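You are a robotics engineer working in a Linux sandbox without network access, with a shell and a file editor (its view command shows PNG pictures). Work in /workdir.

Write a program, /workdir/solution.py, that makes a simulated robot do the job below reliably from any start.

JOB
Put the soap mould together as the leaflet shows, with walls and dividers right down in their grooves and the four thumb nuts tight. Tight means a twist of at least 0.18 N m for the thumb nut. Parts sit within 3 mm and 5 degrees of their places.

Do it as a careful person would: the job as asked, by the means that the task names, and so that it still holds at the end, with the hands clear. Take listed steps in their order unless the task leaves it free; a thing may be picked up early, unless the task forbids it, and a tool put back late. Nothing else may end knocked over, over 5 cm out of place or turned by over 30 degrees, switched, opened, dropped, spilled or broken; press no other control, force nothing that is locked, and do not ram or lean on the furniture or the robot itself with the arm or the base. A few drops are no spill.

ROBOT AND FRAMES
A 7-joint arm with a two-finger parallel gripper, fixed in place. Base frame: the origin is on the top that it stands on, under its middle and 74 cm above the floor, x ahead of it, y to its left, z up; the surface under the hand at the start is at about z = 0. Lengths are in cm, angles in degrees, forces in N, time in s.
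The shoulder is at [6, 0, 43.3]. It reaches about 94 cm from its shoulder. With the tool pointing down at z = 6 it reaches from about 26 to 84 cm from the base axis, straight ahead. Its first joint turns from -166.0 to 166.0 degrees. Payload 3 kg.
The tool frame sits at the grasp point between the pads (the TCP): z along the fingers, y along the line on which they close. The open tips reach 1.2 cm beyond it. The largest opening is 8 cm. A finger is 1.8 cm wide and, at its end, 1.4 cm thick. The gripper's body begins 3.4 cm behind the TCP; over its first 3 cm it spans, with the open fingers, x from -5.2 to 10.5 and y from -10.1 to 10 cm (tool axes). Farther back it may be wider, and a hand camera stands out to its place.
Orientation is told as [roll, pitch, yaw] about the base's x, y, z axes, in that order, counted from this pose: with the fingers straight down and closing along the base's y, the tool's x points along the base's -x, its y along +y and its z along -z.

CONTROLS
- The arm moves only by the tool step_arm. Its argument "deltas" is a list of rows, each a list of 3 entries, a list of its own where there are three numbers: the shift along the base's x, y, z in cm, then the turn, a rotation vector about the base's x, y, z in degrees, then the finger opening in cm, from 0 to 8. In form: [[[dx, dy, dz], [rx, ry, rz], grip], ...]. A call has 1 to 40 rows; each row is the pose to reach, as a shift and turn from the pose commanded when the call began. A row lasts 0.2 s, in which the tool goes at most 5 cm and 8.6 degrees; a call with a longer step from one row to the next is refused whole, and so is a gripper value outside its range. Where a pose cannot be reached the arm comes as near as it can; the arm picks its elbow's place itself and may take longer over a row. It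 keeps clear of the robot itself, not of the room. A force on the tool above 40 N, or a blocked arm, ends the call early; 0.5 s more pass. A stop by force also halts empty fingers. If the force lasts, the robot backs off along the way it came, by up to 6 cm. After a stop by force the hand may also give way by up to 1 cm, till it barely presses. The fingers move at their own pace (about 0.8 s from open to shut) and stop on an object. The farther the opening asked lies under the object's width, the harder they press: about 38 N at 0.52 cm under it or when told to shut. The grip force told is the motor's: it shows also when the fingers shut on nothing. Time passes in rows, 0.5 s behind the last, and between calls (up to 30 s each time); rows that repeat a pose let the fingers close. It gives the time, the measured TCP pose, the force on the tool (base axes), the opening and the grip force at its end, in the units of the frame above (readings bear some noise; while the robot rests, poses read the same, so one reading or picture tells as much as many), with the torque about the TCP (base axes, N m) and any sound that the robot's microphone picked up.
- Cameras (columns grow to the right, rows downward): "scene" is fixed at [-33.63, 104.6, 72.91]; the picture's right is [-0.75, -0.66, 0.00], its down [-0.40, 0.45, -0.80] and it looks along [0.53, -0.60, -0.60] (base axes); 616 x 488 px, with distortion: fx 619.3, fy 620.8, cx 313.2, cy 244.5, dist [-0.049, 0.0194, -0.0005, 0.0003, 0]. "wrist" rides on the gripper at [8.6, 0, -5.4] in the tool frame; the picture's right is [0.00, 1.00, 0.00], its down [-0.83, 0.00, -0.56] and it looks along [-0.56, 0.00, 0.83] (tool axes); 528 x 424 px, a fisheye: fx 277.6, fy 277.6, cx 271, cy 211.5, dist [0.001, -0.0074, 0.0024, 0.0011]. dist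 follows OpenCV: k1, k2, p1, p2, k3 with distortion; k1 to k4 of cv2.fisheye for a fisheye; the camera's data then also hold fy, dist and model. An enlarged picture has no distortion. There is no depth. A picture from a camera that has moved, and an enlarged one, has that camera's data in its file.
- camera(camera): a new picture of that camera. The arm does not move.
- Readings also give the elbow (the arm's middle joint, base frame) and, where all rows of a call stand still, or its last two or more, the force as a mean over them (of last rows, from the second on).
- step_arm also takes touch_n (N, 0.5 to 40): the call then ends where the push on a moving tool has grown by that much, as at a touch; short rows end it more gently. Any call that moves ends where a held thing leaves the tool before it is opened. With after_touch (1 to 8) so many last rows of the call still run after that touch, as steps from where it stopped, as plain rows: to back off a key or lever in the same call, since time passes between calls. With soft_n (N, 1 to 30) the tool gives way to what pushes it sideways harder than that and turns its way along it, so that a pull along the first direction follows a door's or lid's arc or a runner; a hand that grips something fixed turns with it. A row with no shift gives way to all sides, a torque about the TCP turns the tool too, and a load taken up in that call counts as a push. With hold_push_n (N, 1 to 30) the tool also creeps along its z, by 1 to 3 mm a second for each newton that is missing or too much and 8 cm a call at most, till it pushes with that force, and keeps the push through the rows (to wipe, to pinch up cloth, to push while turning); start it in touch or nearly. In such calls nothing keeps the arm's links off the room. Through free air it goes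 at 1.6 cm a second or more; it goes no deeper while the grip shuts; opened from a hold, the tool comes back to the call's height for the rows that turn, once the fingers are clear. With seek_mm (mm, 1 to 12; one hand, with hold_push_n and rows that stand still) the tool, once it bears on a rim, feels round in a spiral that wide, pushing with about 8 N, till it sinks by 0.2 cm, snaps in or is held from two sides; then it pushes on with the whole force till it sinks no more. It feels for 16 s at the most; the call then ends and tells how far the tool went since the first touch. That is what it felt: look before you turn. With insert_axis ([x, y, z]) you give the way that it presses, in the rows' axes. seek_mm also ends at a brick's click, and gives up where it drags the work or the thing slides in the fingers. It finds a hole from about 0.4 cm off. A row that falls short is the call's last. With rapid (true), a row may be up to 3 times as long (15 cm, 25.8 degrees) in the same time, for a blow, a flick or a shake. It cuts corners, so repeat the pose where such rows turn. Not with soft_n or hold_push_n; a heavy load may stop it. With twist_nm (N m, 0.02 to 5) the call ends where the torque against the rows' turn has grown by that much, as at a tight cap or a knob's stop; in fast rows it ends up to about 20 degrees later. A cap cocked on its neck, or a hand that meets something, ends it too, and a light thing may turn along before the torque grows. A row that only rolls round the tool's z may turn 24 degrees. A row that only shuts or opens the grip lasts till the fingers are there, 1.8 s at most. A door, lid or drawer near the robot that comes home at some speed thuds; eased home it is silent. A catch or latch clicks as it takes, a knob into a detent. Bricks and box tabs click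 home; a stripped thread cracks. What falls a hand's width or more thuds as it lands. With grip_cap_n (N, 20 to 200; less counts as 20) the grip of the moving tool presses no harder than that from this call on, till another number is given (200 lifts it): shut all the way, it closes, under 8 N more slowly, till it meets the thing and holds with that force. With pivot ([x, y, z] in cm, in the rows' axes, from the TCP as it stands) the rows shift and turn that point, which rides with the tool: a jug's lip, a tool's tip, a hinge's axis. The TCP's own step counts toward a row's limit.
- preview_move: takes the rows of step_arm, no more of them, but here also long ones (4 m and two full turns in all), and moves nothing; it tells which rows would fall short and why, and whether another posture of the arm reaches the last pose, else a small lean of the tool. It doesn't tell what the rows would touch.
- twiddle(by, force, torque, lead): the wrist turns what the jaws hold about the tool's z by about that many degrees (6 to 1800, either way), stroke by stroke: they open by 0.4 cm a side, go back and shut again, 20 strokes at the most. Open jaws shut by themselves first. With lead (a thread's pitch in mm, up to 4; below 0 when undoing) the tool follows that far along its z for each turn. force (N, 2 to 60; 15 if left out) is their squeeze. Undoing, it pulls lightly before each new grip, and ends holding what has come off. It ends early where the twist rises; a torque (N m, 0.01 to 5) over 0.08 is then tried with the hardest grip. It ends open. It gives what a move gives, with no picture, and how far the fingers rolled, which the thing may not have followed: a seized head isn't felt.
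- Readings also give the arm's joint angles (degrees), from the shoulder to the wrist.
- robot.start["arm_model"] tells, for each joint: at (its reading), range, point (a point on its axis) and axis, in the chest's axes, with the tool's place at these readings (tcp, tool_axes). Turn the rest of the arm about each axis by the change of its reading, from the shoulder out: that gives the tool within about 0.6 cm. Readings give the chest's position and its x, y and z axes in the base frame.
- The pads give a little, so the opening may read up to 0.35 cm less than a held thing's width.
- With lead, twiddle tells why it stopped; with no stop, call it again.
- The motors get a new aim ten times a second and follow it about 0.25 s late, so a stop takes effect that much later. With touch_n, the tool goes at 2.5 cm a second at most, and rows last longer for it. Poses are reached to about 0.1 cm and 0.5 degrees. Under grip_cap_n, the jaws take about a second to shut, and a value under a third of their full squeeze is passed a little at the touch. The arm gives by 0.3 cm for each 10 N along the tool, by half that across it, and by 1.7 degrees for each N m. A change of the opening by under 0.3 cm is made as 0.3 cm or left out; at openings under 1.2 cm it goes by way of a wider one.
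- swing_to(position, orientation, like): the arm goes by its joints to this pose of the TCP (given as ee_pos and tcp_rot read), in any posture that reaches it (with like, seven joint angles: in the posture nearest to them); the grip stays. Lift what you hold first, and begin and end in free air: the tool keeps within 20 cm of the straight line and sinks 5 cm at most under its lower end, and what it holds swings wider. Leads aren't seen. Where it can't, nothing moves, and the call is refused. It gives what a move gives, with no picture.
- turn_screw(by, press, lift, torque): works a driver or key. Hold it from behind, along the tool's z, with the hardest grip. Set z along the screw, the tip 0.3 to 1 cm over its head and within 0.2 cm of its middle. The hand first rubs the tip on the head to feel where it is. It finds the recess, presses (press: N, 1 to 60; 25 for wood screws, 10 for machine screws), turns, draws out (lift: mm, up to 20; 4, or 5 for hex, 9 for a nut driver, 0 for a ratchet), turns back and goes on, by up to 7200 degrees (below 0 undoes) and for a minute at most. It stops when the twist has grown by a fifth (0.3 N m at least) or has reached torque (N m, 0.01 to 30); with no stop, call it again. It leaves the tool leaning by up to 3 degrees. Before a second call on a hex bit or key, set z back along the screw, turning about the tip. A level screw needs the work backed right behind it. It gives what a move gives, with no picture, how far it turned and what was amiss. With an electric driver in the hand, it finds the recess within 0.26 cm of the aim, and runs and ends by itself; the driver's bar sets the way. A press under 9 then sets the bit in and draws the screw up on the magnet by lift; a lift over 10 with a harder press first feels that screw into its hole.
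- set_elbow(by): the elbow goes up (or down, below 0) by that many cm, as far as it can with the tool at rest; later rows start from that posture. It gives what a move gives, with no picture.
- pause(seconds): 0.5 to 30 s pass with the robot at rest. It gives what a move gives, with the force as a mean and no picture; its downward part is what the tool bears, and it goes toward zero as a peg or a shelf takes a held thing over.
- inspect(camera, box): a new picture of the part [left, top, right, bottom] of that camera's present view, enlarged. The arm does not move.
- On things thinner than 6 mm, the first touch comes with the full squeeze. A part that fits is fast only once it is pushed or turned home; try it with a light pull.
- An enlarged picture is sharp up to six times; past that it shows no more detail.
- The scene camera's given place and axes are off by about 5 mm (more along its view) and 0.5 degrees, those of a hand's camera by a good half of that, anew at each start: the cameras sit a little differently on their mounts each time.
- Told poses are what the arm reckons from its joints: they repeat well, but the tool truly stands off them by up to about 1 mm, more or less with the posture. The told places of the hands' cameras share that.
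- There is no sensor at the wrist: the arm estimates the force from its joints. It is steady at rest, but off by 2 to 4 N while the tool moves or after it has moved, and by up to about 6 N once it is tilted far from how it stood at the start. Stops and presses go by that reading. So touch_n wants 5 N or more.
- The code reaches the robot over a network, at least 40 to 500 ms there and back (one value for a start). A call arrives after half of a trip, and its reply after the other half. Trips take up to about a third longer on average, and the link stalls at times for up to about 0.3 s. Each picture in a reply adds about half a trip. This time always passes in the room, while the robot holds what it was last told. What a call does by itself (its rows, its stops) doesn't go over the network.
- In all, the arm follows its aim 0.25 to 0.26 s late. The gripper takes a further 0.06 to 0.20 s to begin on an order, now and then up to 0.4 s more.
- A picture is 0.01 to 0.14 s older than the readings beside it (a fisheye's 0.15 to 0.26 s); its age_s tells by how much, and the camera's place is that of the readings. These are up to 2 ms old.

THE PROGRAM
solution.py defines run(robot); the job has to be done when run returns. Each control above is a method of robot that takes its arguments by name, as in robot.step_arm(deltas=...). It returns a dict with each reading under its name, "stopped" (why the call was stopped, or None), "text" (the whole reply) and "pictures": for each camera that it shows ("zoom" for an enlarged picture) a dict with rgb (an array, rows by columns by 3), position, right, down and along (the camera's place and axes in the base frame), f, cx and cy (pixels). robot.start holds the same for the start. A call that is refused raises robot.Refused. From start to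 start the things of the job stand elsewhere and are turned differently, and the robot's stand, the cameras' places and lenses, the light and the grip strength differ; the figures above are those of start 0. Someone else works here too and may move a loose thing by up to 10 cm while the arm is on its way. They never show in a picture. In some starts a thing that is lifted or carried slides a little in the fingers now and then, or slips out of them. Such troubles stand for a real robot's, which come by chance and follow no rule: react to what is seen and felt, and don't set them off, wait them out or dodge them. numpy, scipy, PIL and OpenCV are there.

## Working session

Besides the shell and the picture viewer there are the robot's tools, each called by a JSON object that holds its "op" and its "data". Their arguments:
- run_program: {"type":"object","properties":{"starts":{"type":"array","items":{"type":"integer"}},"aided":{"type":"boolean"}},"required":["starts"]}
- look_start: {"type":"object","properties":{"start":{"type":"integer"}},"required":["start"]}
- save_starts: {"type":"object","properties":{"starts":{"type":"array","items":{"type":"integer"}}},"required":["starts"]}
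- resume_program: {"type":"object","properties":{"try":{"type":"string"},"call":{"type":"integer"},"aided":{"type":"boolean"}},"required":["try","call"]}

Start 0 reads:
t: 0.0
ee_pos: [46.09, 15.09, 27.69]
tcp_rot: [0.0, 0.0, 0.1]
contact_force: [0.0, 0.0, 0.0]
wrist_torque: [0.0, 0.0, 0.0]
gripper_width: 7.99
grip_force: 0.0
joint angles: [17.5, -4.8, 3.1, 150.5, 0.4, 34.3, 20.2]
elbow: [11.22, 2.11, 75.49]
chest position: [0.0, 0.01, 43.32]
chest axes: [[1.0, 0.0004, 0.0], [-0.0004, 1.0, 0.0], [0.0, 0.0, 1.0]]
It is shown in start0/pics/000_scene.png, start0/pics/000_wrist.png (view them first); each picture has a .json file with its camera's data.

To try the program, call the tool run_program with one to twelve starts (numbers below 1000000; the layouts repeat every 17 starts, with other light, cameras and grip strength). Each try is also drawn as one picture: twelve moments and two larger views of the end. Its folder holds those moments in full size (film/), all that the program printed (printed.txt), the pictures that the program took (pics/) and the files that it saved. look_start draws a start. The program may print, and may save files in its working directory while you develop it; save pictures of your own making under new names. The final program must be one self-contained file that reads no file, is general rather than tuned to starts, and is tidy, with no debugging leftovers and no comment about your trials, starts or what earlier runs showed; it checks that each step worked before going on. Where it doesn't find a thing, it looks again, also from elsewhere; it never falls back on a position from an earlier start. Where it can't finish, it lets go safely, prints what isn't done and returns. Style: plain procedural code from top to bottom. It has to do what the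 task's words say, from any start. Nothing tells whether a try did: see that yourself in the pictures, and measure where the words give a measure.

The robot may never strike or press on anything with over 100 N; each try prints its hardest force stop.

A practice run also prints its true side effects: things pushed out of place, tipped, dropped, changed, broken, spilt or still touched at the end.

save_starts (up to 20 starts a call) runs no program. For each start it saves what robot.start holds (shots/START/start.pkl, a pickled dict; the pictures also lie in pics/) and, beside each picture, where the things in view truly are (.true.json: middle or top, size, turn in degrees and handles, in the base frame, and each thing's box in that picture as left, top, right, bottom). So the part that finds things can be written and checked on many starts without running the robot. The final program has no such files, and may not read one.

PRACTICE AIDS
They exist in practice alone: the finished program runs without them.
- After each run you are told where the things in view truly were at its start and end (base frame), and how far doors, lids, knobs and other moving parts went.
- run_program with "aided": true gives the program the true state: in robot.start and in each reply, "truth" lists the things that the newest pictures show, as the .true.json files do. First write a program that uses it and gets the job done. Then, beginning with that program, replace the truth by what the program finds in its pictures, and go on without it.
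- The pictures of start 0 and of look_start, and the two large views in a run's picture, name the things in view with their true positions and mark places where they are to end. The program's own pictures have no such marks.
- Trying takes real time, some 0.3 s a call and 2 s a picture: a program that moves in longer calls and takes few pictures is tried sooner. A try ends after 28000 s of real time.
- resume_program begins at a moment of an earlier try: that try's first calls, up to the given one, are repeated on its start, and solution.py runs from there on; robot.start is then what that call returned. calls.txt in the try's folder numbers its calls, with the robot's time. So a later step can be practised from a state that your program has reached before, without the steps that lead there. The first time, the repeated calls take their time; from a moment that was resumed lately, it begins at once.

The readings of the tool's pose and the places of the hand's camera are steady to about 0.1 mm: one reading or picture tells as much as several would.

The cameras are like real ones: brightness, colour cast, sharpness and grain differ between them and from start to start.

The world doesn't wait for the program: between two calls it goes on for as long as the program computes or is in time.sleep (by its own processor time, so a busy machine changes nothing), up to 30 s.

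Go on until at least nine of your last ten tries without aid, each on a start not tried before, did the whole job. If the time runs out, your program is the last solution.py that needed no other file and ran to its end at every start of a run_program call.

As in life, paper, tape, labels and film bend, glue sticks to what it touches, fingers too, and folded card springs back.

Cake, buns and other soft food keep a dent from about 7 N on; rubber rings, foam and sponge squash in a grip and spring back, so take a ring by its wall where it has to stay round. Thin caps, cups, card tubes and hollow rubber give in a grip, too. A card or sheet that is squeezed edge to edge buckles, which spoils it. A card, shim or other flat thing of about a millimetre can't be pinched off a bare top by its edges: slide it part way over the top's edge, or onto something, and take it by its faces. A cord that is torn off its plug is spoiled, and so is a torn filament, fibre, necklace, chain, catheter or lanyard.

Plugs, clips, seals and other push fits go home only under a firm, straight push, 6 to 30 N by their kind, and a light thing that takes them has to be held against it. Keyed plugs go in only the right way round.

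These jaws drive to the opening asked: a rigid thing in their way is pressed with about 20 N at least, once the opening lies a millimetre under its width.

```bash
cd /workdir; ls -laR . | head -50; for f in start0/pics/*.json; do echo $f; cat $f; echo; done; nproc; free -g; python3 -V
```

```text
.:
total 16
drwxr-xr-x  4 agent agent 4096 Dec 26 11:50 .
drwxr-xr-x 22 root  root  4096 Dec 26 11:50 ..
drwxr-xr-x  2 agent agent 4096 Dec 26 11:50 pics
drwxr-xr-x  3 agent agent 4096 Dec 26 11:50 start0

./pics:
total 8
drwxr-xr-x 2 agent agent 4096 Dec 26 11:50 .
drwxr-xr-x 4 agent agent 4096 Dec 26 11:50 ..

./start0:
total 12
drwxr-xr-x 3 agent agent 4096 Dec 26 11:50 .
drwxr-xr-x 4 agent agent 4096 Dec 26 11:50 ..
drwxr-xr-x 2 agent agent 4096 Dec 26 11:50 pics

./start0/pics:
total 768
drwxr-xr-x 2 agent agent   4096 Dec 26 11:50 .
drwxr-xr-x 3 agent agent   4096 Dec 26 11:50 ..
-rw-r--r-- 1 agent agent    273 Jan  1  1970 000_scene.json
-rw-r--r-- 1 agent agent 468181 Jan  1  1970 000_scene.png
-rw-r--r-- 1 agent agent    268 Jan  1  1970 000_wrist.json
-rw-r--r-- 1 agent agent 295282 Jan  1  1970 000_wrist.png
start0/pics/000_scene.json
{"position": [-33.63, 104.6, 72.91], "right": [-0.7507, -0.6606, 0.0], "down": [-0.398, 0.4523, -0.7982], "along": [0.5273, -0.5992, -0.6024], "f": 619.3, "cx": 313.2, "cy": 244.5, "fy": 620.8, "dist": [-0.049, 0.0194, -0.0005, 0.0003, 0], "model": "radial", "age_s": 0.04}
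start0/pics/000_wrist.json
{"position": [37.44, 15.1, 33.11], "right": [-0.0021, 1.0, -0.0016], "down": [0.8273, 0.0026, 0.5618], "along": [0.5618, -0.0002, -0.8273], "f": 277.6, "cx": 271.0, "cy": 211.5, "fy": 277.6, "dist": [0.001, -0.0074, 0.0024, 0.0011], "model": "fisheye", "age_s": 0.178}
2
               total        used        free      shared  buff/cache   available
Mem:               3           0           3           0           0           3
Swap:              0           0           0
Python 3.13.15
```

View /workdir/start0/pics/000_scene.png

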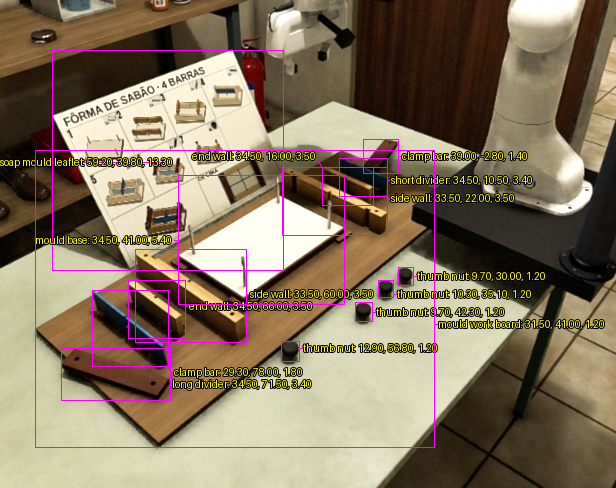

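View /workdir/start0/pics/000_wrist.png

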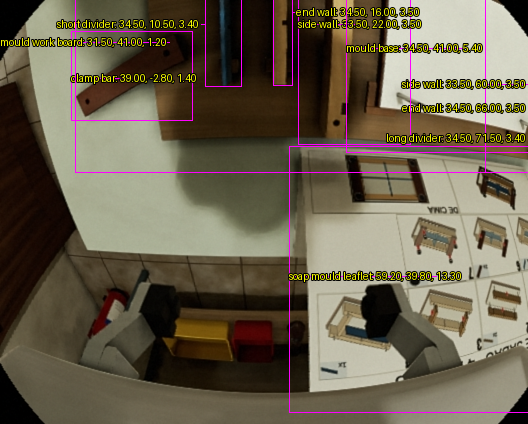

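{"op": "save_starts", "data": {"starts": [0,1,2,3,4,5,6,7,8,9,10,11,12,13,14,15,16]}}

```text
shots/0: start.pkl, pics/000_scene.true.json, pics/000_wrist.true.json
shots/1: start.pkl, pics/000_scene.true.json, pics/000_wrist.true.json
shots/2: start.pkl, pics/000_scene.true.json, pics/000_wrist.true.json
shots/3: start.pkl, pics/000_scene.true.json, pics/000_wrist.true.json
shots/4: start.pkl, pics/000_scene.true.json, pics/000_wrist.true.json
shots/5: start.pkl, pics/000_scene.true.json, pics/000_wrist.true.json
shots/6: start.pkl, pics/000_scene.true.json, pics/000_wrist.true.json
shots/7: start.pkl, pics/000_scene.true.json, pics/000_wrist.true.json
shots/8: start.pkl, pics/000_scene.true.json, pics/000_wrist.true.json
shots/9: start.pkl, pics/000_scene.true.json, pics/000_wrist.true.json
shots/10: start.pkl, pics/000_scene.true.json, pics/000_wrist.true.json
shots/11: start.pkl, pics/000_scene.true.json, pics/000_wrist.true.json
shots/12: start.pkl, pics/000_scene.true.json, pics/000_wrist.true.json
shots/13: start.pkl, pics/000_scene.true.json, pics/000_wrist.true.json
shots/14: start.pkl, pics/000_scene.true.json, pics/000_wrist.true.json
shots/15: start.pkl, pics/000_scene.true.json, pics/000_wrist.true.json
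shots/16: start.pkl, pics/000_scene.true.json, pics/000_wrist.true.json
```

{"op": "look_start", "data": {"start": 1}}

```text
t: 0.0
ee_pos: [24.83, 45.59, 29.18]
tcp_rot: [0.0, 0.0, 0.1]
contact_force: [0.0, 0.0, 0.0]
wrist_torque: [0.0, 0.0, 0.0]
gripper_width: 8.01
grip_force: 0.0
joint angles: [67.7, 3.0, -0.1, 137.8, 0.0, 39.2, 67.5]
elbow: [9.81, 9.1, 74.4]
chest position: [0.01, -0.0, 43.29]
chest axes: [[1.0, 0.0, 0.0], [0.0, 1.0, 0.0], [0.0, 0.0, 1.0]]
pictures: runs/002_start1/pics/000_scene.png, runs/002_start1/pics/000_wrist.png
```

```bash
cd /workdir; ls -R shots/0 runs; cat shots/0/pics/000_scene.true.json; echo; python3 -c "
import pickle
d=pickle.load(open('shots/0/start.pkl','rb'))
for k,v in d.items():
    if k=='pictures':
        for c,p in v.items(): print(c,{kk:(vv if kk!='rgb' else vv.shape) for kk,vv in p.items()})
    else: print(k,v)
"
```

```text
runs:
002_start1

runs/002_start1:
pics

runs/002_start1/pics:
000_scene.json
000_scene.png
000_wrist.json
000_wrist.png

shots/0:
pics
start.pkl

shots/0/pics:
000_scene.json
000_scene.png
000_scene.true.json
000_wrist.json
000_wrist.png
000_wrist.true.json
{"time_s": 0.0, "things": [{"name": "side wall", "centre": [33.5, 60.0, 3.5], "size": [26.0, 2.0, 4.5], "yaw": -180.0, "tilt": 0, "foot_top_z": [1.2, 5.7], "box": [135, 249, 246, 342]}, {"name": "end wall", "centre": [34.5, 66.0, 3.5], "size": [12.7, 1.2, 4.5], "yaw": -180.0, "tilt": 0, "foot_top_z": [1.2, 5.7], "box": [128, 280, 185, 338]}, {"name": "clamp bar", "centre": [29.3, 78.0, 1.8], "size": [3.4, 17.0, 1.2], "yaw": -69.0, "tilt": 0, "foot_top_z": [1.2, 2.4], "box": [61, 348, 170, 400]}, {"name": "side wall", "centre": [33.5, 22.0, 3.5], "size": [26.0, 2.0, 4.5], "yaw": 0.0, "tilt": 0, "foot_top_z": [1.2, 5.7], "box": [282, 167, 387,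 235]}, {"name": "end wall", "centre": [34.5, 16.0, 3.5], "size": [12.7, 1.2, 4.5], "yaw": 0.0, "tilt": 0, "foot_top_z": [1.2, 5.7], "box": [322, 167, 373, 205]}, {"name": "clamp bar", "centre": [39.0, -2.8, 1.4], "size": [3.4, 17.0, 1.2], "yaw": 19.0, "tilt": 6, "foot_top_z": [0.0, 2.9], "box": [363, 139, 398, 173]}, {"name": "long divider", "centre": [34.5, 71.5, 3.4], "size": [18.7, 0.4, 4.4], "yaw": 0.0, "tilt": 0, "foot_top_z": [1.2, 5.6], "box": [92, 290, 168, 366]}, {"name": "short divider", "centre": [34.5, 10.5, 3.4], "size": [12.7, 0.4, 4.4], "yaw": 0.0, "tilt": 0, "foot_top_z": [1.2, 5.6], "box": [339, 158, 387, 196]}, {"name": "thumb nut", "centre": [12.9, 56.8, 1.2], "size": [2.6, 2.6, 2.4], "yaw": -50.0, "tilt": 0, "foot_top_z": [0.0, 2.4], "box": [281, 341, 299, 361]}, {"name": "thumb nut", "centre": [9.7, 42.3, 1.2], "size": [2.6, 2.6, 2.4], "yaw": -34.0, "tilt": 0, "foot_top_z": [0.0, 2.4], "box": [355, 302, 372, 321]}, {"name": "thumb nut", "centre": [10.3, 35.1, 1.2], "size": [2.6, 2.6, 2.4], "yaw": -129.0, "tilt": 0, "foot_top_z": [0.0, 2.4], "box": [378, 280, 393, 297]}, {"name": "thumb nut", "centre": [9.7, 30.0, 1.2], "size": [2.6, 2.6, 2.4], "yaw": -67.0, "tilt": 0, "foot_top_z": [0.0, 2.4], "box": [398, 267, 413, 285]}, {"name": "soap mould leaflet", "centre": [59.2, 39.8, 13.3], "size": [42.0, 19.3, 26.5], "yaw": -90.0, "tilt": 0, "foot_top_z": [0.0, 26.5], "box": [52, 50, 283, 270]}, {"name": "mould base", "centre": [34.5, 41.0, 5.4], "size": [27.0, 17.6, 8.4], "yaw": -90.0, "tilt": 0, "foot_top_z": [1.2, 9.6], "box": [178, 175, 344, 304]}, {"name": "mould work board", "centre": [31.5, 41.0, 1.2], "size": [80.0, 33.0, 2.4], "yaw": -90.0, "tilt": 0, "foot_top_z": [0.0, 2.4], "box": [35, 150, 434, 447]}]}
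stopped None
text t: 0.0
ee_pos: [46.09, 15.09, 27.69]
tcp_rot: [0.0, 0.0, 0.1]
contact_force: [0.0, 0.0, 0.0]
wrist_torque: [0.0, 0.0, 0.0]
gripper_width: 7.99
grip_force: 0.0
joint angles: [17.5, -4.8, 3.1, 150.5, 0.4, 34.3, 20.2]
elbow: [11.22, 2.11, 75.49]
chest position: [0.0, 0.01, 43.32]
chest axes: [[1.0, 0.0004, 0.0], [-0.0004, 1.0, 0.0], [0.0, 0.0, 1.0]]
t 0.0
ee_pos [46.09, 15.09, 27.69]
tcp_rot [0.0, 0.0, 0.1]
contact_force [0.0, 0.0, 0.0]
wrist_torque [0.0, 0.0, 0.0]
gripper_width 7.99
grip_force 0.0
joint angles [17.5, -4.8, 3.1, 150.5, 0.4, 34.3, 20.2]
elbow [11.22, 2.11, 75.49]
chest position [0.0, 0.01, 43.32]
chest axes [[1.0, 0.0004, 0.0], [-0.0004, 1.0, 0.0], [0.0, 0.0, 1.0]]
scene {'position': array([-33.63, 104.6 ,  72.91]), 'right': array([-0.7507, -0.6606,  0.    ]), 'down': array([-0.398 ,  0.4523, -0.7982]), 'along': array([ 0.5273, -0.5992, -0.6024]), 'f': 619.3, 'cx': 313.2, 'cy': 244.5, 'fy': 620.8, 'dist': array([-0.049 ,  0.0194, -0.0005,  0.0003,  0.    ]), 'model': 'radial', 'age_s': 0.04, 'rgb': (488, 616, 3)}
wrist {'position': array([37.44, 15.1 , 33.11]), 'right': array([-0.0021,  1.    , -0.0016]), 'down': array([0.8273, 0.0026, 0.5618]), 'along': array([ 5.618e-01, -2.000e-04, -8.273e-01]), 'f': 277.6, 'cx': 271.0, 'cy': 211.5, 'fy': 277.6, 'dist': array([ 0.001 , -0.0074,  0.0024,  0.0011]), 'model': 'fisheye', 'age_s': 0.178, 'rgb': (424, 528, 3)}
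arm_model {'at': [17.51, -4.75, 3.14, 150.5, 0.44, 34.27, 20.22], 'range': [[-164.0, 164.0], [-99.0, 99.0], [-164.0, 164.0], [6.0, 174.0], [-164.0, 164.0], [-33.0, 179.0], [-209.0, 119.0]], 'point': [[6.0, 0.0, 0.0], [6.0, 0.0, 0.0], [3.5, -0.79, 31.49], [11.2, 2.11, 32.18], [37.84, 12.02, 5.08], [37.84, 12.02, 5.08], [46.09, 15.07, -5.63]], 'axis': [[0.0, 0.0, 1.0], [-0.3009, 0.9537, 0.0], [-0.079, -0.0249, 0.9966], [-0.3525, 0.9358, -0.0045], [0.5279, 0.1949, -0.8266], [-0.3465, 0.938, -0.0002], [-0.0003, -0.0003, -1.0]], 'slides': [False, False, False, False, False, False, False], 'tcp': [46.09, 15.06, -15.63], 'tool_axes': [[-1.0, -0.001, 0.0003], [-0.001, 1.0, -0.0003], [-0.0003, -0.0003, -1.0]]}
```

View /workdir/runs/002_start1/pics/000_scene.png

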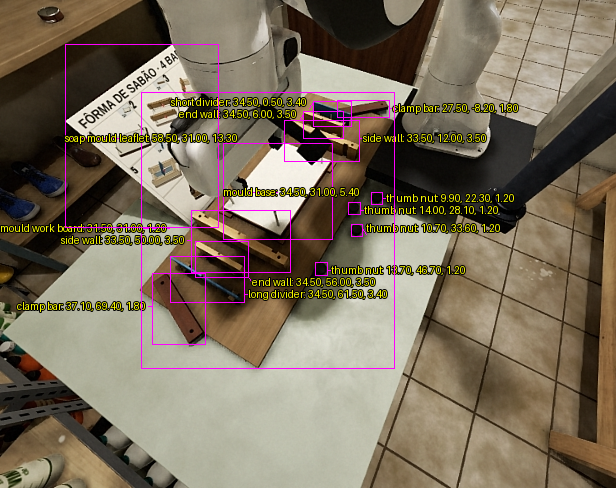

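View /workdir/runs/002_start1/pics/000_wrist.png

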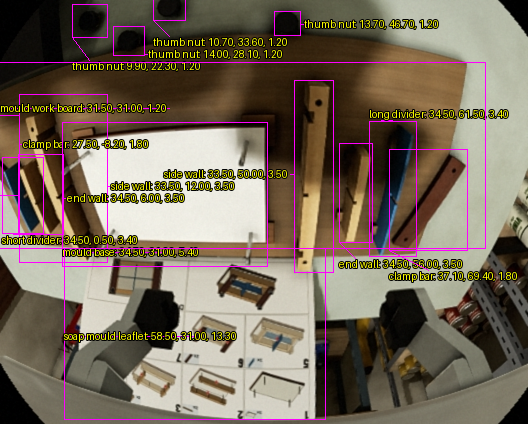

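```bash
cd /workdir; python3 -c "
import json,pickle
for s in range(17):
    d=pickle.load(open(f'shots/{s}/start.pkl','rb'))
    print('==',s,d['ee_pos'],d['tcp_rot'],d['joint angles'],d['chest position'],d['scene']['position'],d['scene']['f'],d['wrist']['f'],d['wrist']['rgb'].shape)
    t=json.load(open(f'shots/{s}/pics/000_scene.true.json'))
    for x in t['things']:
        print('  ',x['name'],x['centre'],x['size'],x['yaw'],x['tilt'],x['foot_top_z'], {k:v for k,v in x.items() if k not in ('name','centre','size','yaw','tilt','foot_top_z','box')} or '')
"
```

```text
Traceback (most recent call last):
  File "<string>", line 5, in <module>
    print('==',s,d['ee_pos'],d['tcp_rot'],d['joint angles'],d['chest position'],d['scene']['position'],d['scene']['f'],d['wrist']['f'],d['wrist']['rgb'].shape)
                                                                                ~^^^^^^^^^
KeyError: 'scene'
```

```bash
cd /workdir; python3 -c "
import pickle,numpy as np,cv2
ims=[];ws=[]
for s in range(17):
    d=pickle.load(open(f'shots/{s}/start.pkl','rb'))
    a=d['scene']['rgb'].copy(); a=cv2.resize(a,(616,488)); cv2.putText(a,str(s),(5,25),0,1,(255,0,0),2); ims.append(a)
ims.append(np.zeros_like(ims[0]))
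for k in range(2):
    m=np.vstack([np.hstack(ims[k*9+i*3:k*9+i*3+3]) for i in range(3)])
    cv2.imwrite(f'/tmp/m{k}.png',m[...,::-1])
"
```

```text
Traceback (most recent call last):
  File "<string>", line 6, in <module>
    a=d['scene']['rgb'].copy(); a=cv2.resize(a,(616,488)); cv2.putText(a,str(s),(5,25),0,1,(255,0,0),2); ims.append(a)
      ~^^^^^^^^^
KeyError: 'scene'
```

View /tmp/m0.png

```text
The path /tmp/m0.png does not exist. Please provide a valid path.
```

View /tmp/m1.png

```text
The path /tmp/m1.png does not exist. Please provide a valid path.
```

```bash
cd /workdir; python3 -c "
import json,pickle
for s in range(17):
    d=pickle.load(open(f'shots/{s}/start.pkl','rb')); P=d['pictures']
    print('==',s,d['ee_pos'],d['tcp_rot'],d['joint angles'],d['chest position'],P['scene']['position'],P['scene']['f'],P['wrist']['f'],P['wrist']['rgb'].shape)
    t=json.load(open(f'shots/{s}/pics/000_scene.true.json'))
    for x in t['things']:
        print('  ',x['name'][:13],*x['centre'],'y',x['yaw'],'t',x['tilt'], x['size'] if s<2 else '',{k:v for k,v in x.items() if k not in ('name','centre','size','yaw','tilt','foot_top_z','box')} or '')
"
```

```text
== 0 [46.09, 15.09, 27.69] [0.0, 0.0, 0.1] [17.5, -4.8, 3.1, 150.5, 0.4, 34.3, 20.2] [0.0, 0.01, 43.32] [-33.63 104.6   72.91] 619.3 277.6 (424, 528, 3)
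   side wall 33.5 60.0 3.5 y -180.0 t 0 [26.0, 2.0, 4.5] 
   end wall 34.5 66.0 3.5 y -180.0 t 0 [12.7, 1.2, 4.5] 
   clamp bar 29.3 78.0 1.8 y -69.0 t 0 [3.4, 17.0, 1.2] 
   side wall 33.5 22.0 3.5 y 0.0 t 0 [26.0, 2.0, 4.5] 
   end wall 34.5 16.0 3.5 y 0.0 t 0 [12.7, 1.2, 4.5] 
   clamp bar 39.0 -2.8 1.4 y 19.0 t 6 [3.4, 17.0, 1.2] 
   long divider 34.5 71.5 3.4 y 0.0 t 0 [18.7, 0.4, 4.4] 
   short divider 34.5 10.5 3.4 y 0.0 t 0 [12.7, 0.4, 4.4] 
   thumb nut 12.9 56.8 1.2 y -50.0 t 0 [2.6, 2.6, 2.4] 
   thumb nut 9.7 42.3 1.2 y -34.0 t 0 [2.6, 2.6, 2.4] 
   thumb nut 10.3 35.1 1.2 y -129.0 t 0 [2.6, 2.6, 2.4] 
   thumb nut 9.7 30.0 1.2 y -67.0 t 0 [2.6, 2.6, 2.4] 
   soap mould le 59.2 39.8 13.3 y -90.0 t 0 [42.0, 19.3, 26.5] 
   mould base 34.5 41.0 5.4 y -90.0 t 0 [27.0, 17.6, 8.4] 
   mould work bo 31.5 41.0 1.2 y -90.0 t 0 [80.0, 33.0, 2.4] 
== 1 [24.83, 45.59, 29.18] [0.0, 0.0, 0.1] [67.7, 3.0, -0.1, 137.8, 0.0, 39.2, 67.5] [0.01, -0.0, 43.29] [ 5.08 64.86 56.23] 254.1 277.6 (424, 528, 3)
   side wall 33.5 50.0 3.5 y 180.0 t 0 [26.0, 2.0, 4.5] 
   end wall 34.5 56.0 3.5 y 180.0 t 0 [12.7, 1.2, 4.5] 
   clamp bar 37.1 69.4 1.8 y 69.0 t 0 [3.4, 17.0, 1.2] 
   side wall 33.5 12.0 3.5 y 0.0 t 0 [26.0, 2.0, 4.5] 
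   end wall 34.5 6.0 3.5 y 0.0 t 0 [12.7, 1.2, 4.5] 
   clamp bar 27.5 -8.2 1.8 y -46.0 t 0 [3.4, 17.0, 1.2] 
   long divider 34.5 61.5 3.4 y 0.0 t 0 [18.7, 0.4, 4.4] 
   short divider 34.5 0.5 3.4 y 0.0 t 0 [12.7, 0.4, 4.4] 
   thumb nut 13.7 46.7 1.2 y -172.0 t 0 [2.6, 2.6, 2.4] 
   thumb nut 10.7 33.6 1.2 y 2.0 t 0 [2.6, 2.6, 2.4] 
   thumb nut 14.0 28.1 1.2 y -1.0 t 3 [2.6, 2.6, 2.4] 
   thumb nut 9.9 22.3 1.2 y -178.0 t 0 [2.6, 2.6, 2.4] 
   mould base 34.5 31.0 5.4 y -90.0 t 0 [27.0, 17.6, 8.4] 
   mould work bo 31.5 31.0 1.2 y -90.0 t 0 [80.0, 33.0, 2.4] 
   soap mould le 58.5 31.0 13.3 y -90.0 t 0 [42.0, 19.3, 26.5] 
== 2 [37.33, 31.03, 32.12] [0.0, 0.0, 0.0] [42.8, -8.7, 1.9, 146.5, 0.4, 42.1, 44.4] [0.0, -0.01, 43.31] [-12.31  92.28  94.28] 601.5 277.6 (424, 528, 3)
   side wall 33.5 60.0 3.5 y -180.0 t 0  
   end wall 34.5 66.0 3.5 y -180.0 t 0  
   clamp bar 29.0 76.2 1.8 y -95.0 t 0  
   side wall 33.5 22.0 3.5 y 0.0 t 0  
   end wall 34.5 16.0 3.5 y 0.0 t 0  
   clamp bar 37.7 -4.5 0.6 y -93.0 t 0  
   long divider 34.5 71.5 3.4 y 0.0 t 0  
   short divider 34.5 10.5 3.4 y 0.0 t 0  
   thumb nut 16.9 48.4 2.4 y 0.0 t 0  
   thumb nut 11.6 46.7 1.2 y -133.0 t 0  
   thumb nut 13.8 39.8 1.2 y 68.0 t 2  
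   thumb nut 11.1 27.4 1.2 y 51.0 t 0  
   mould base 34.5 41.0 5.4 y -90.0 t 0  
   mould work bo 31.5 41.0 1.2 y -90.0 t 0  
   soap mould le 59.2 44.0 13.3 y -89.0 t 0  
== 3 [26.05, 38.51, 30.96] [0.0, 0.0, 0.1] [60.0, -8.3, 2.5, 148.3, 0.6, 40.0, 62.0] [0.0, -0.0, 43.3] [-34.2  111.67 114.87] 623.4 277.6 (424, 528, 3)
   side wall 33.5 55.0 3.5 y -180.0 t 0  
   end wall 34.5 61.0 3.5 y -180.0 t 0  
   clamp bar 31.7 76.5 1.7 y -71.0 t 16  
   side wall 33.5 17.0 3.5 y 0.0 t 0  
   end wall 34.5 11.0 3.5 y 0.0 t 0  
   clamp bar 39.8 -1.4 1.8 y -91.0 t 0  
   long divider 34.5 66.5 3.4 y 0.0 t 0  
   short divider 34.5 5.5 3.4 y 0.0 t 0  
   thumb nut 19.0 43.7 2.4 y -21.0 t 0  
   thumb nut 19.0 39.5 2.4 y -90.0 t 0  
   thumb nut 18.1 34.0 2.4 y 160.0 t 0  
   thumb nut 11.4 32.2 1.2 y -139.0 t 0  
   mould base 34.5 36.0 5.4 y -90.0 t 0  
   mould work bo 31.5 36.0 1.2 y -90.0 t 0  
   soap mould le 58.5 36.0 13.3 y -90.0 t 0  
== 4 [42.62, 13.53, 30.87] [0.0, 0.1, 0.0] [18.9, -15.6, 1.4, 156.1, 0.6, 39.5, 19.8] [-0.0, -0.01, 43.31] [-33.63  98.76  65.4 ] 623.4 277.6 (424, 528, 3)
   side wall 33.5 55.0 3.5 y -180.0 t 0  
   end wall 34.5 61.0 3.5 y -180.0 t 0  
   clamp bar 32.9 75.4 1.8 y -115.0 t 0  
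   side wall 33.5 17.0 3.5 y 0.0 t 0  
   end wall 34.5 11.0 3.5 y 0.0 t 0  
   clamp bar 34.4 -5.2 1.3 y -90.0 t 26  
   long divider 34.5 66.5 3.4 y 0.0 t 0  
   short divider 34.5 5.5 3.4 y 0.0 t 0  
   thumb nut 12.7 48.1 1.2 y 57.0 t 0  
   thumb nut 21.8 42.0 2.4 y -63.0 t 0  
   thumb nut 12.0 34.0 1.2 y -110.0 t 0  
   thumb nut 19.0 25.5 2.4 y -90.0 t 0  
   soap mould le 58.7 36.8 13.3 y -90.0 t 0  
   mould base 34.5 36.0 5.4 y -90.0 t 0  
   mould work bo 31.5 36.0 1.2 y -90.0 t 0  
== 5 [2.25, 38.53, 26.53] [0.0, 0.0, 0.1] [56.1, -12.2, 42.3, 157.9, 15.5, 32.2, 84.5] [0.0, 0.0, 43.29] [ -1.89 108.71  76.71] 551.2 277.6 (424, 528, 3)
   side wall 33.5 60.0 3.5 y -180.0 t 0  
   end wall 34.5 66.0 3.5 y -180.0 t 0  
   clamp bar 36.5 77.5 1.8 y -90.0 t 0  
   side wall 33.5 22.0 3.5 y 0.0 t 0  
   end wall 34.5 16.0 3.5 y 0.0 t 0  
   clamp bar 36.2 -0.5 1.4 y -104.0 t 14  
   long divider 34.5 71.5 3.4 y 0.0 t 0  
   short divider 34.5 10.5 3.4 y 0.0 t 0  
   thumb nut 16.5 53.6 2.4 y -174.0 t 0  
   thumb nut 21.6 49.9 2.4 y 174.0 t 0  
   thumb nut 13.6 33.0 1.2 y -152.0 t 0  
   thumb nut 11.8 26.7 1.2 y -175.0 t 0  
   mould work bo 31.5 41.0 1.2 y -90.0 t 0  
   mould base 34.5 41.0 5.4 y -90.0 t 0  
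== 6 [16.27, 48.56, 33.04] [0.0, 0.0, 0.0] [77.3, -0.8, 0.7, 135.7, 0.0, 45.0, 78.1] [0.0, 0.01, 43.29] [ 89.76 -24.32  93.55] 566.6 277.6 (424, 528, 3)
   side wall 20.0 33.5 3.5 y -90.0 t 0  
   end wall 14.0 34.5 3.5 y -90.0 t 0  
   clamp bar 0.2 40.2 1.8 y 28.0 t 0  
   side wall 58.0 33.5 3.5 y 90.0 t 0  
   end wall 64.0 34.5 3.5 y 90.0 t 0  
   clamp bar 82.0 33.1 1.5 y -65.0 t 6  
   long divider 8.5 34.5 3.4 y 90.0 t 0  
   short divider 69.5 34.5 3.4 y 90.0 t 0  
   thumb nut 31.8 10.4 1.2 y -114.0 t 0  
   thumb nut 34.8 16.1 2.4 y -14.0 t 0  
   thumb nut 42.4 15.2 2.4 y 111.0 t 0  
   thumb nut 46.9 13.2 1.3 y 1.0 t 90  
   soap mould le 39.0 58.5 13.3 y 0.0 t 0  
   mould base 39.0 34.5 5.4 y 0.0 t 0  
   mould work bo 39.0 31.5 1.2 y 0.0 t 0  
== 7 [-0.22, 49.47, 31.61] [0.0, 0.0, 0.1] [97.5, 1.0, -0.4, 135.9, 0.1, 43.0, 97.0] [0.01, -0.0, 43.31] [-13.56  89.19  96.86] 623.4 277.6 (424, 528, 3)
   side wall 33.5 60.0 3.5 y 180.0 t 0  
   end wall 34.5 66.0 3.5 y 180.0 t 0  
   clamp bar 36.5 77.5 1.8 y -90.0 t 0  
   side wall 33.5 22.0 3.5 y 0.0 t 0  
   end wall 34.5 16.0 3.5 y 0.0 t 0  
   clamp bar 37.9 0.1 1.5 y -81.0 t 20  
   long divider 34.5 71.5 3.4 y 0.0 t 0  
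   short divider 34.5 10.5 3.4 y 0.0 t 0  
   thumb nut 17.7 55.6 2.4 y -10.0 t 0  
   thumb nut 9.6 47.8 1.2 y -87.0 t 0  
   thumb nut 15.5 38.1 2.4 y 10.0 t 0  
   thumb nut 12.7 30.5 1.2 y -77.0 t 0  
== 8 [6.4, 51.88, 31.77] [0.0, 0.0, 0.0] [89.8, 3.9, -0.2, 131.9, 0.0, 44.1, 89.5] [-0.01, -0.0, 43.29] [-13.37  98.74  92.34] 596.3 277.6 (424, 528, 3)
   side wall 33.5 55.0 3.5 y 180.0 t 0  
   end wall 34.5 61.0 3.5 y 180.0 t 0  
   clamp bar 39.0 76.9 1.7 y -4.0 t 7  
   side wall 33.5 17.0 3.5 y 0.0 t 0  
   end wall 34.5 11.0 3.5 y 0.0 t 0  
   clamp bar 31.7 -9.8 0.6 y -111.0 t 0  
   long divider 34.5 66.5 3.4 y 0.0 t 0  
   short divider 34.5 5.5 3.4 y 0.0 t 0  
   thumb nut 21.7 43.5 2.4 y -134.0 t 0  
   thumb nut 13.2 37.3 1.2 y 27.0 t 0  
   thumb nut 9.0 30.2 1.2 y 142.0 t 0  
   thumb nut 14.0 25.6 1.2 y 157.0 t 3  
   mould work bo 31.5 36.0 1.2 y -90.0 t 0  
   mould base 34.5 36.0 5.4 y -90.0 t 0  
== 9 [51.09, 22.85, 30.61] [0.0, 0.0, 0.0] [25.6, 3.2, 1.3, 135.0, -0.1, 41.9, 26.9] [-0.01, -0.0, 43.31] [  4.24 109.76  76.86] 514.6 277.6 (424, 528, 3)
   side wall 33.5 60.0 3.5 y -180.0 t 0  
   end wall 34.5 66.0 3.5 y -180.0 t 0  
   clamp bar 36.5 77.5 1.8 y -90.0 t 0  
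   side wall 33.5 22.0 3.5 y 0.0 t 0  
   end wall 34.5 16.0 3.5 y 0.0 t 0  
   clamp bar 36.1 -5.0 1.3 y -6.0 t 5  
   long divider 34.5 71.5 3.4 y 0.0 t 0  
   short divider 34.5 10.5 3.4 y 0.0 t 0  
   thumb nut 18.2 46.9 2.4 y -20.0 t 0  
   thumb nut 13.7 42.5 1.2 y 5.0 t 0  
   thumb nut 14.1 32.6 1.2 y 54.0 t 4  
   thumb nut 19.0 30.5 2.4 y -90.0 t 0  
   soap mould le 59.2 42.9 13.3 y -89.0 t 0  
   mould base 34.5 41.0 5.4 y -90.0 t 0  
   mould work bo 31.5 41.0 1.2 y -90.0 t 0  
== 10 [24.6, 35.58, 26.84] [0.0, 0.0, 0.0] [59.6, -7.6, 2.9, 155.6, 0.7, 32.1, 61.9] [-0.02, -0.01, 43.28] [-49.83 124.48  84.07] 623.4 277.6 (424, 528, 3)
   side wall 33.5 55.0 3.5 y -180.0 t 0  
   end wall 34.5 61.0 3.5 y -180.0 t 0  
   clamp bar 34.0 75.3 1.8 y -106.0 t 0  
   side wall 33.5 17.0 3.5 y 0.0 t 0  
   end wall 34.5 11.0 3.5 y 0.0 t 0  
   clamp bar 33.2 -6.5 1.5 y -16.0 t 6  
   long divider 34.5 66.5 3.4 y 0.0 t 0  
   short divider 34.5 5.5 3.4 y 0.0 t 0  
   thumb nut 11.0 44.9 1.2 y 6.0 t 0  
   thumb nut 15.9 37.1 2.4 y -89.0 t 0  
   thumb nut 10.6 34.3 1.2 y -113.0 t 0  
   thumb nut 13.7 28.4 1.2 y 89.0 t 70  
   mould base 34.5 36.0 5.4 y -90.0 t 0  
   mould work bo 31.5 36.0 1.2 y -90.0 t 0  
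   soap mould le 58.5 36.0 13.3 y -90.0 t 0  
== 11 [-6.25, 45.11, 27.53] [0.0, 0.1, 0.1] [109.3, 1.3, -4.1, 143.3, 0.3, 35.5, 104.9] [-0.01, -0.0, 43.3] [-13.02 106.37  82.23] 519.1 277.6 (424, 528, 3)
   side wall 33.5 55.0 3.5 y -180.0 t 0  
   end wall 34.5 61.0 3.5 y -180.0 t 0  
   clamp bar 28.0 76.2 1.8 y -134.0 t 10  
   side wall 33.5 17.0 3.5 y 0.0 t 0  
   end wall 34.5 11.0 3.5 y 0.0 t 0  
   clamp bar 37.3 -9.3 1.3 y -35.0 t 5  
   long divider 34.5 66.5 3.4 y 0.0 t 0  
   short divider 34.5 5.5 3.4 y 0.0 t 0  
   thumb nut 16.1 53.2 2.4 y 93.0 t 0  
   thumb nut 17.2 40.1 2.4 y -33.0 t 0  
   thumb nut 12.1 27.9 1.2 y 139.0 t 0  
   thumb nut 19.0 25.5 2.4 y -90.0 t 0  
== 12 [4.02, 51.58, 30.74] [0.0, 0.0, 0.0] [92.9, 4.6, -0.7, 132.8, 0.1, 42.6, 92.1] [0.0, -0.01, 43.3] [-16.15 103.71  79.92] 589.0 277.6 (424, 528, 3)
   side wall 33.5 55.0 3.5 y 180.0 t 0  
   end wall 34.5 61.0 3.5 y 180.0 t 0  
   clamp bar 36.5 72.5 1.8 y -90.0 t 0  
   side wall 33.5 17.0 3.5 y 0.0 t 0  
   end wall 34.5 11.0 3.5 y 0.0 t 0  
   clamp bar 39.6 -8.3 1.3 y -123.0 t 7  
   long divider 34.5 66.5 3.4 y 0.0 t 0  
   short divider 34.5 5.5 3.4 y 0.0 t 0  
   thumb nut 13.0 45.7 1.2 y 55.0 t 0  
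   thumb nut 9.4 41.3 1.2 y 87.0 t 0  
   thumb nut 9.8 28.9 1.2 y -127.0 t 0  
   thumb nut 15.4 27.3 2.4 y 104.0 t 0  
   mould work bo 31.5 36.0 1.2 y -90.0 t 0  
   mould base 34.5 36.0 5.4 y -90.0 t 0  
== 13 [36.42, 32.13, 25.65] [0.0, -0.1, 0.2] [45.7, 0.3, 0.9, 148.4, -0.1, 31.3, 46.5] [-0.01, 0.0, 43.32] [-38.02  95.9   66.03] 623.4 277.6 (424, 528, 3)
   side wall 33.5 55.0 3.5 y -180.0 t 0  
   end wall 34.5 61.0 3.5 y -180.0 t 0  
   clamp bar 37.0 76.8 1.6 y 109.0 t 14  
   side wall 33.5 17.0 3.5 y 0.0 t 0  
   end wall 34.5 11.0 3.5 y 0.0 t 0  
   clamp bar 35.2 -6.4 1.5 y 10.0 t 6  
   long divider 34.5 66.5 3.4 y 0.0 t 0  
   short divider 34.5 5.5 3.4 y 0.0 t 0  
   thumb nut 17.9 44.0 2.4 y -117.0 t 0  
   thumb nut 19.0 39.5 2.4 y -90.0 t 0  
   thumb nut 13.8 33.9 1.2 y -38.0 t 2  
   thumb nut 15.7 26.8 2.4 y -150.0 t 0  
   mould base 34.5 36.0 5.4 y -90.0 t 0  
   mould work bo 31.5 36.0 1.2 y -90.0 t 0  
   soap mould le 58.5 36.0 13.3 y -90.0 t 0  
== 14 [44.4, 12.79, 30.27] [0.0, 0.0, 0.0] [17.2, -12.3, 1.2, 153.9, 0.4, 38.4, 18.1] [0.01, -0.0, 43.3] [-25.54  92.05  88.5 ] 587.0 277.6 (424, 528, 3)
   side wall 33.5 55.0 3.5 y -180.0 t 0  
   end wall 34.5 61.0 3.5 y -180.0 t 0  
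   clamp bar 34.3 75.8 1.8 y -46.0 t 0  
   side wall 33.5 17.0 3.5 y 0.0 t 0  
   end wall 34.5 11.0 3.5 y 0.0 t 0  
   clamp bar 34.3 -3.8 1.8 y 44.0 t 0  
   long divider 34.5 66.5 3.4 y 0.0 t 0  
   short divider 34.5 5.5 3.4 y 0.0 t 0  
   thumb nut 9.4 52.6 1.2 y -61.0 t 180  
   thumb nut 14.0 39.3 1.2 y 145.0 t 3  
   thumb nut 13.9 29.9 1.2 y -170.0 t 3  
   thumb nut 17.1 23.2 2.4 y -59.0 t 0  
   soap mould le 58.5 36.0 13.3 y -90.0 t 0  
   mould base 34.5 36.0 5.4 y -90.0 t 0  
   mould work bo 31.5 36.0 1.2 y -90.0 t 0  
== 15 [19.4, 37.22, 33.96] [0.0, 0.0, 0.0] [68.9, -18.6, 1.4, 153.5, 0.6, 45.2, 69.7] [-0.01, 0.02, 43.3] [-28.39  95.45  83.53] 614.4 277.6 (424, 528, 3)
   side wall 33.5 60.0 3.5 y -180.0 t 0  
   end wall 34.5 66.0 3.5 y -180.0 t 0  
   clamp bar 28.9 78.8 1.8 y -119.0 t 0  
   side wall 33.5 22.0 3.5 y 0.0 t 0  
   end wall 34.5 16.0 3.5 y 0.0 t 0  
   clamp bar 32.7 -4.4 1.2 y -53.0 t 6  
   long divider 34.5 71.5 3.4 y 0.0 t 0  
   short divider 34.5 10.5 3.4 y 0.0 t 0  
   thumb nut 9.5 51.3 1.2 y 61.0 t 0  
   thumb nut 13.6 45.1 1.2 y 117.0 t 71  
   thumb nut 17.5 37.0 2.4 y -98.0 t 0  
   thumb nut 19.0 30.5 2.4 y -90.0 t 0  
   mould base 34.5 41.0 5.4 y -90.0 t 0  
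   mould work bo 31.5 41.0 1.2 y -90.0 t 0  
== 16 [32.21, 32.25, 32.73] [0.0, 0.0, 0.1] [49.1, -13.7, 1.8, 150.8, 0.6, 42.8, 50.4] [-0.01, 0.0, 43.29] [  0.91 103.84  87.68] 537.0 277.6 (424, 528, 3)
   side wall 33.5 60.0 3.5 y -180.0 t 0  
   end wall 34.5 66.0 3.5 y -180.0 t 0  
   clamp bar 27.6 79.5 1.8 y -92.0 t 0  
   side wall 33.5 22.0 3.5 y 0.0 t 0  
   end wall 34.5 16.0 3.5 y 0.0 t 0  
   clamp bar 32.0 1.6 1.8 y 60.0 t 0  
   long divider 34.5 71.5 3.4 y 0.0 t 0  
   short divider 34.5 10.5 3.4 y 0.0 t 0  
   thumb nut 11.6 53.2 1.2 y 92.0 t 0  
   thumb nut 11.6 47.7 1.2 y -103.0 t 0  
   thumb nut 9.0 33.8 1.2 y 97.0 t 0  
   thumb nut 11.6 26.8 1.2 y 164.0 t 0  
   mould base 34.5 41.0 5.4 y -90.0 t 0  
   mould work bo 31.5 41.0 1.2 y -90.0 t 0  
   soap mould le 58.7 39.8 13.3 y -90.0 t 0  
```

```bash
cd /workdir; python3 -c "
import pickle,numpy as np,cv2
ims=[];ws=[]
for s in range(17):
    d=pickle.load(open(f'shots/{s}/start.pkl','rb'))['pictures']
    a=d['scene']['rgb'].copy(); a=cv2.resize(a,(616,488)); cv2.putText(a,str(s),(5,25),0,1,(255,0,0),2); ims.append(a)
ims.append(np.zeros_like(ims[0]))
for k in range(2):
    m=np.vstack([np.hstack(ims[k*9+i*3:k*9+i*3+3]) for i in range(3)])
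    cv2.imwrite(f'/tmp/m{k}.png',m[...,::-1])
"
```

```text
(no output)
```

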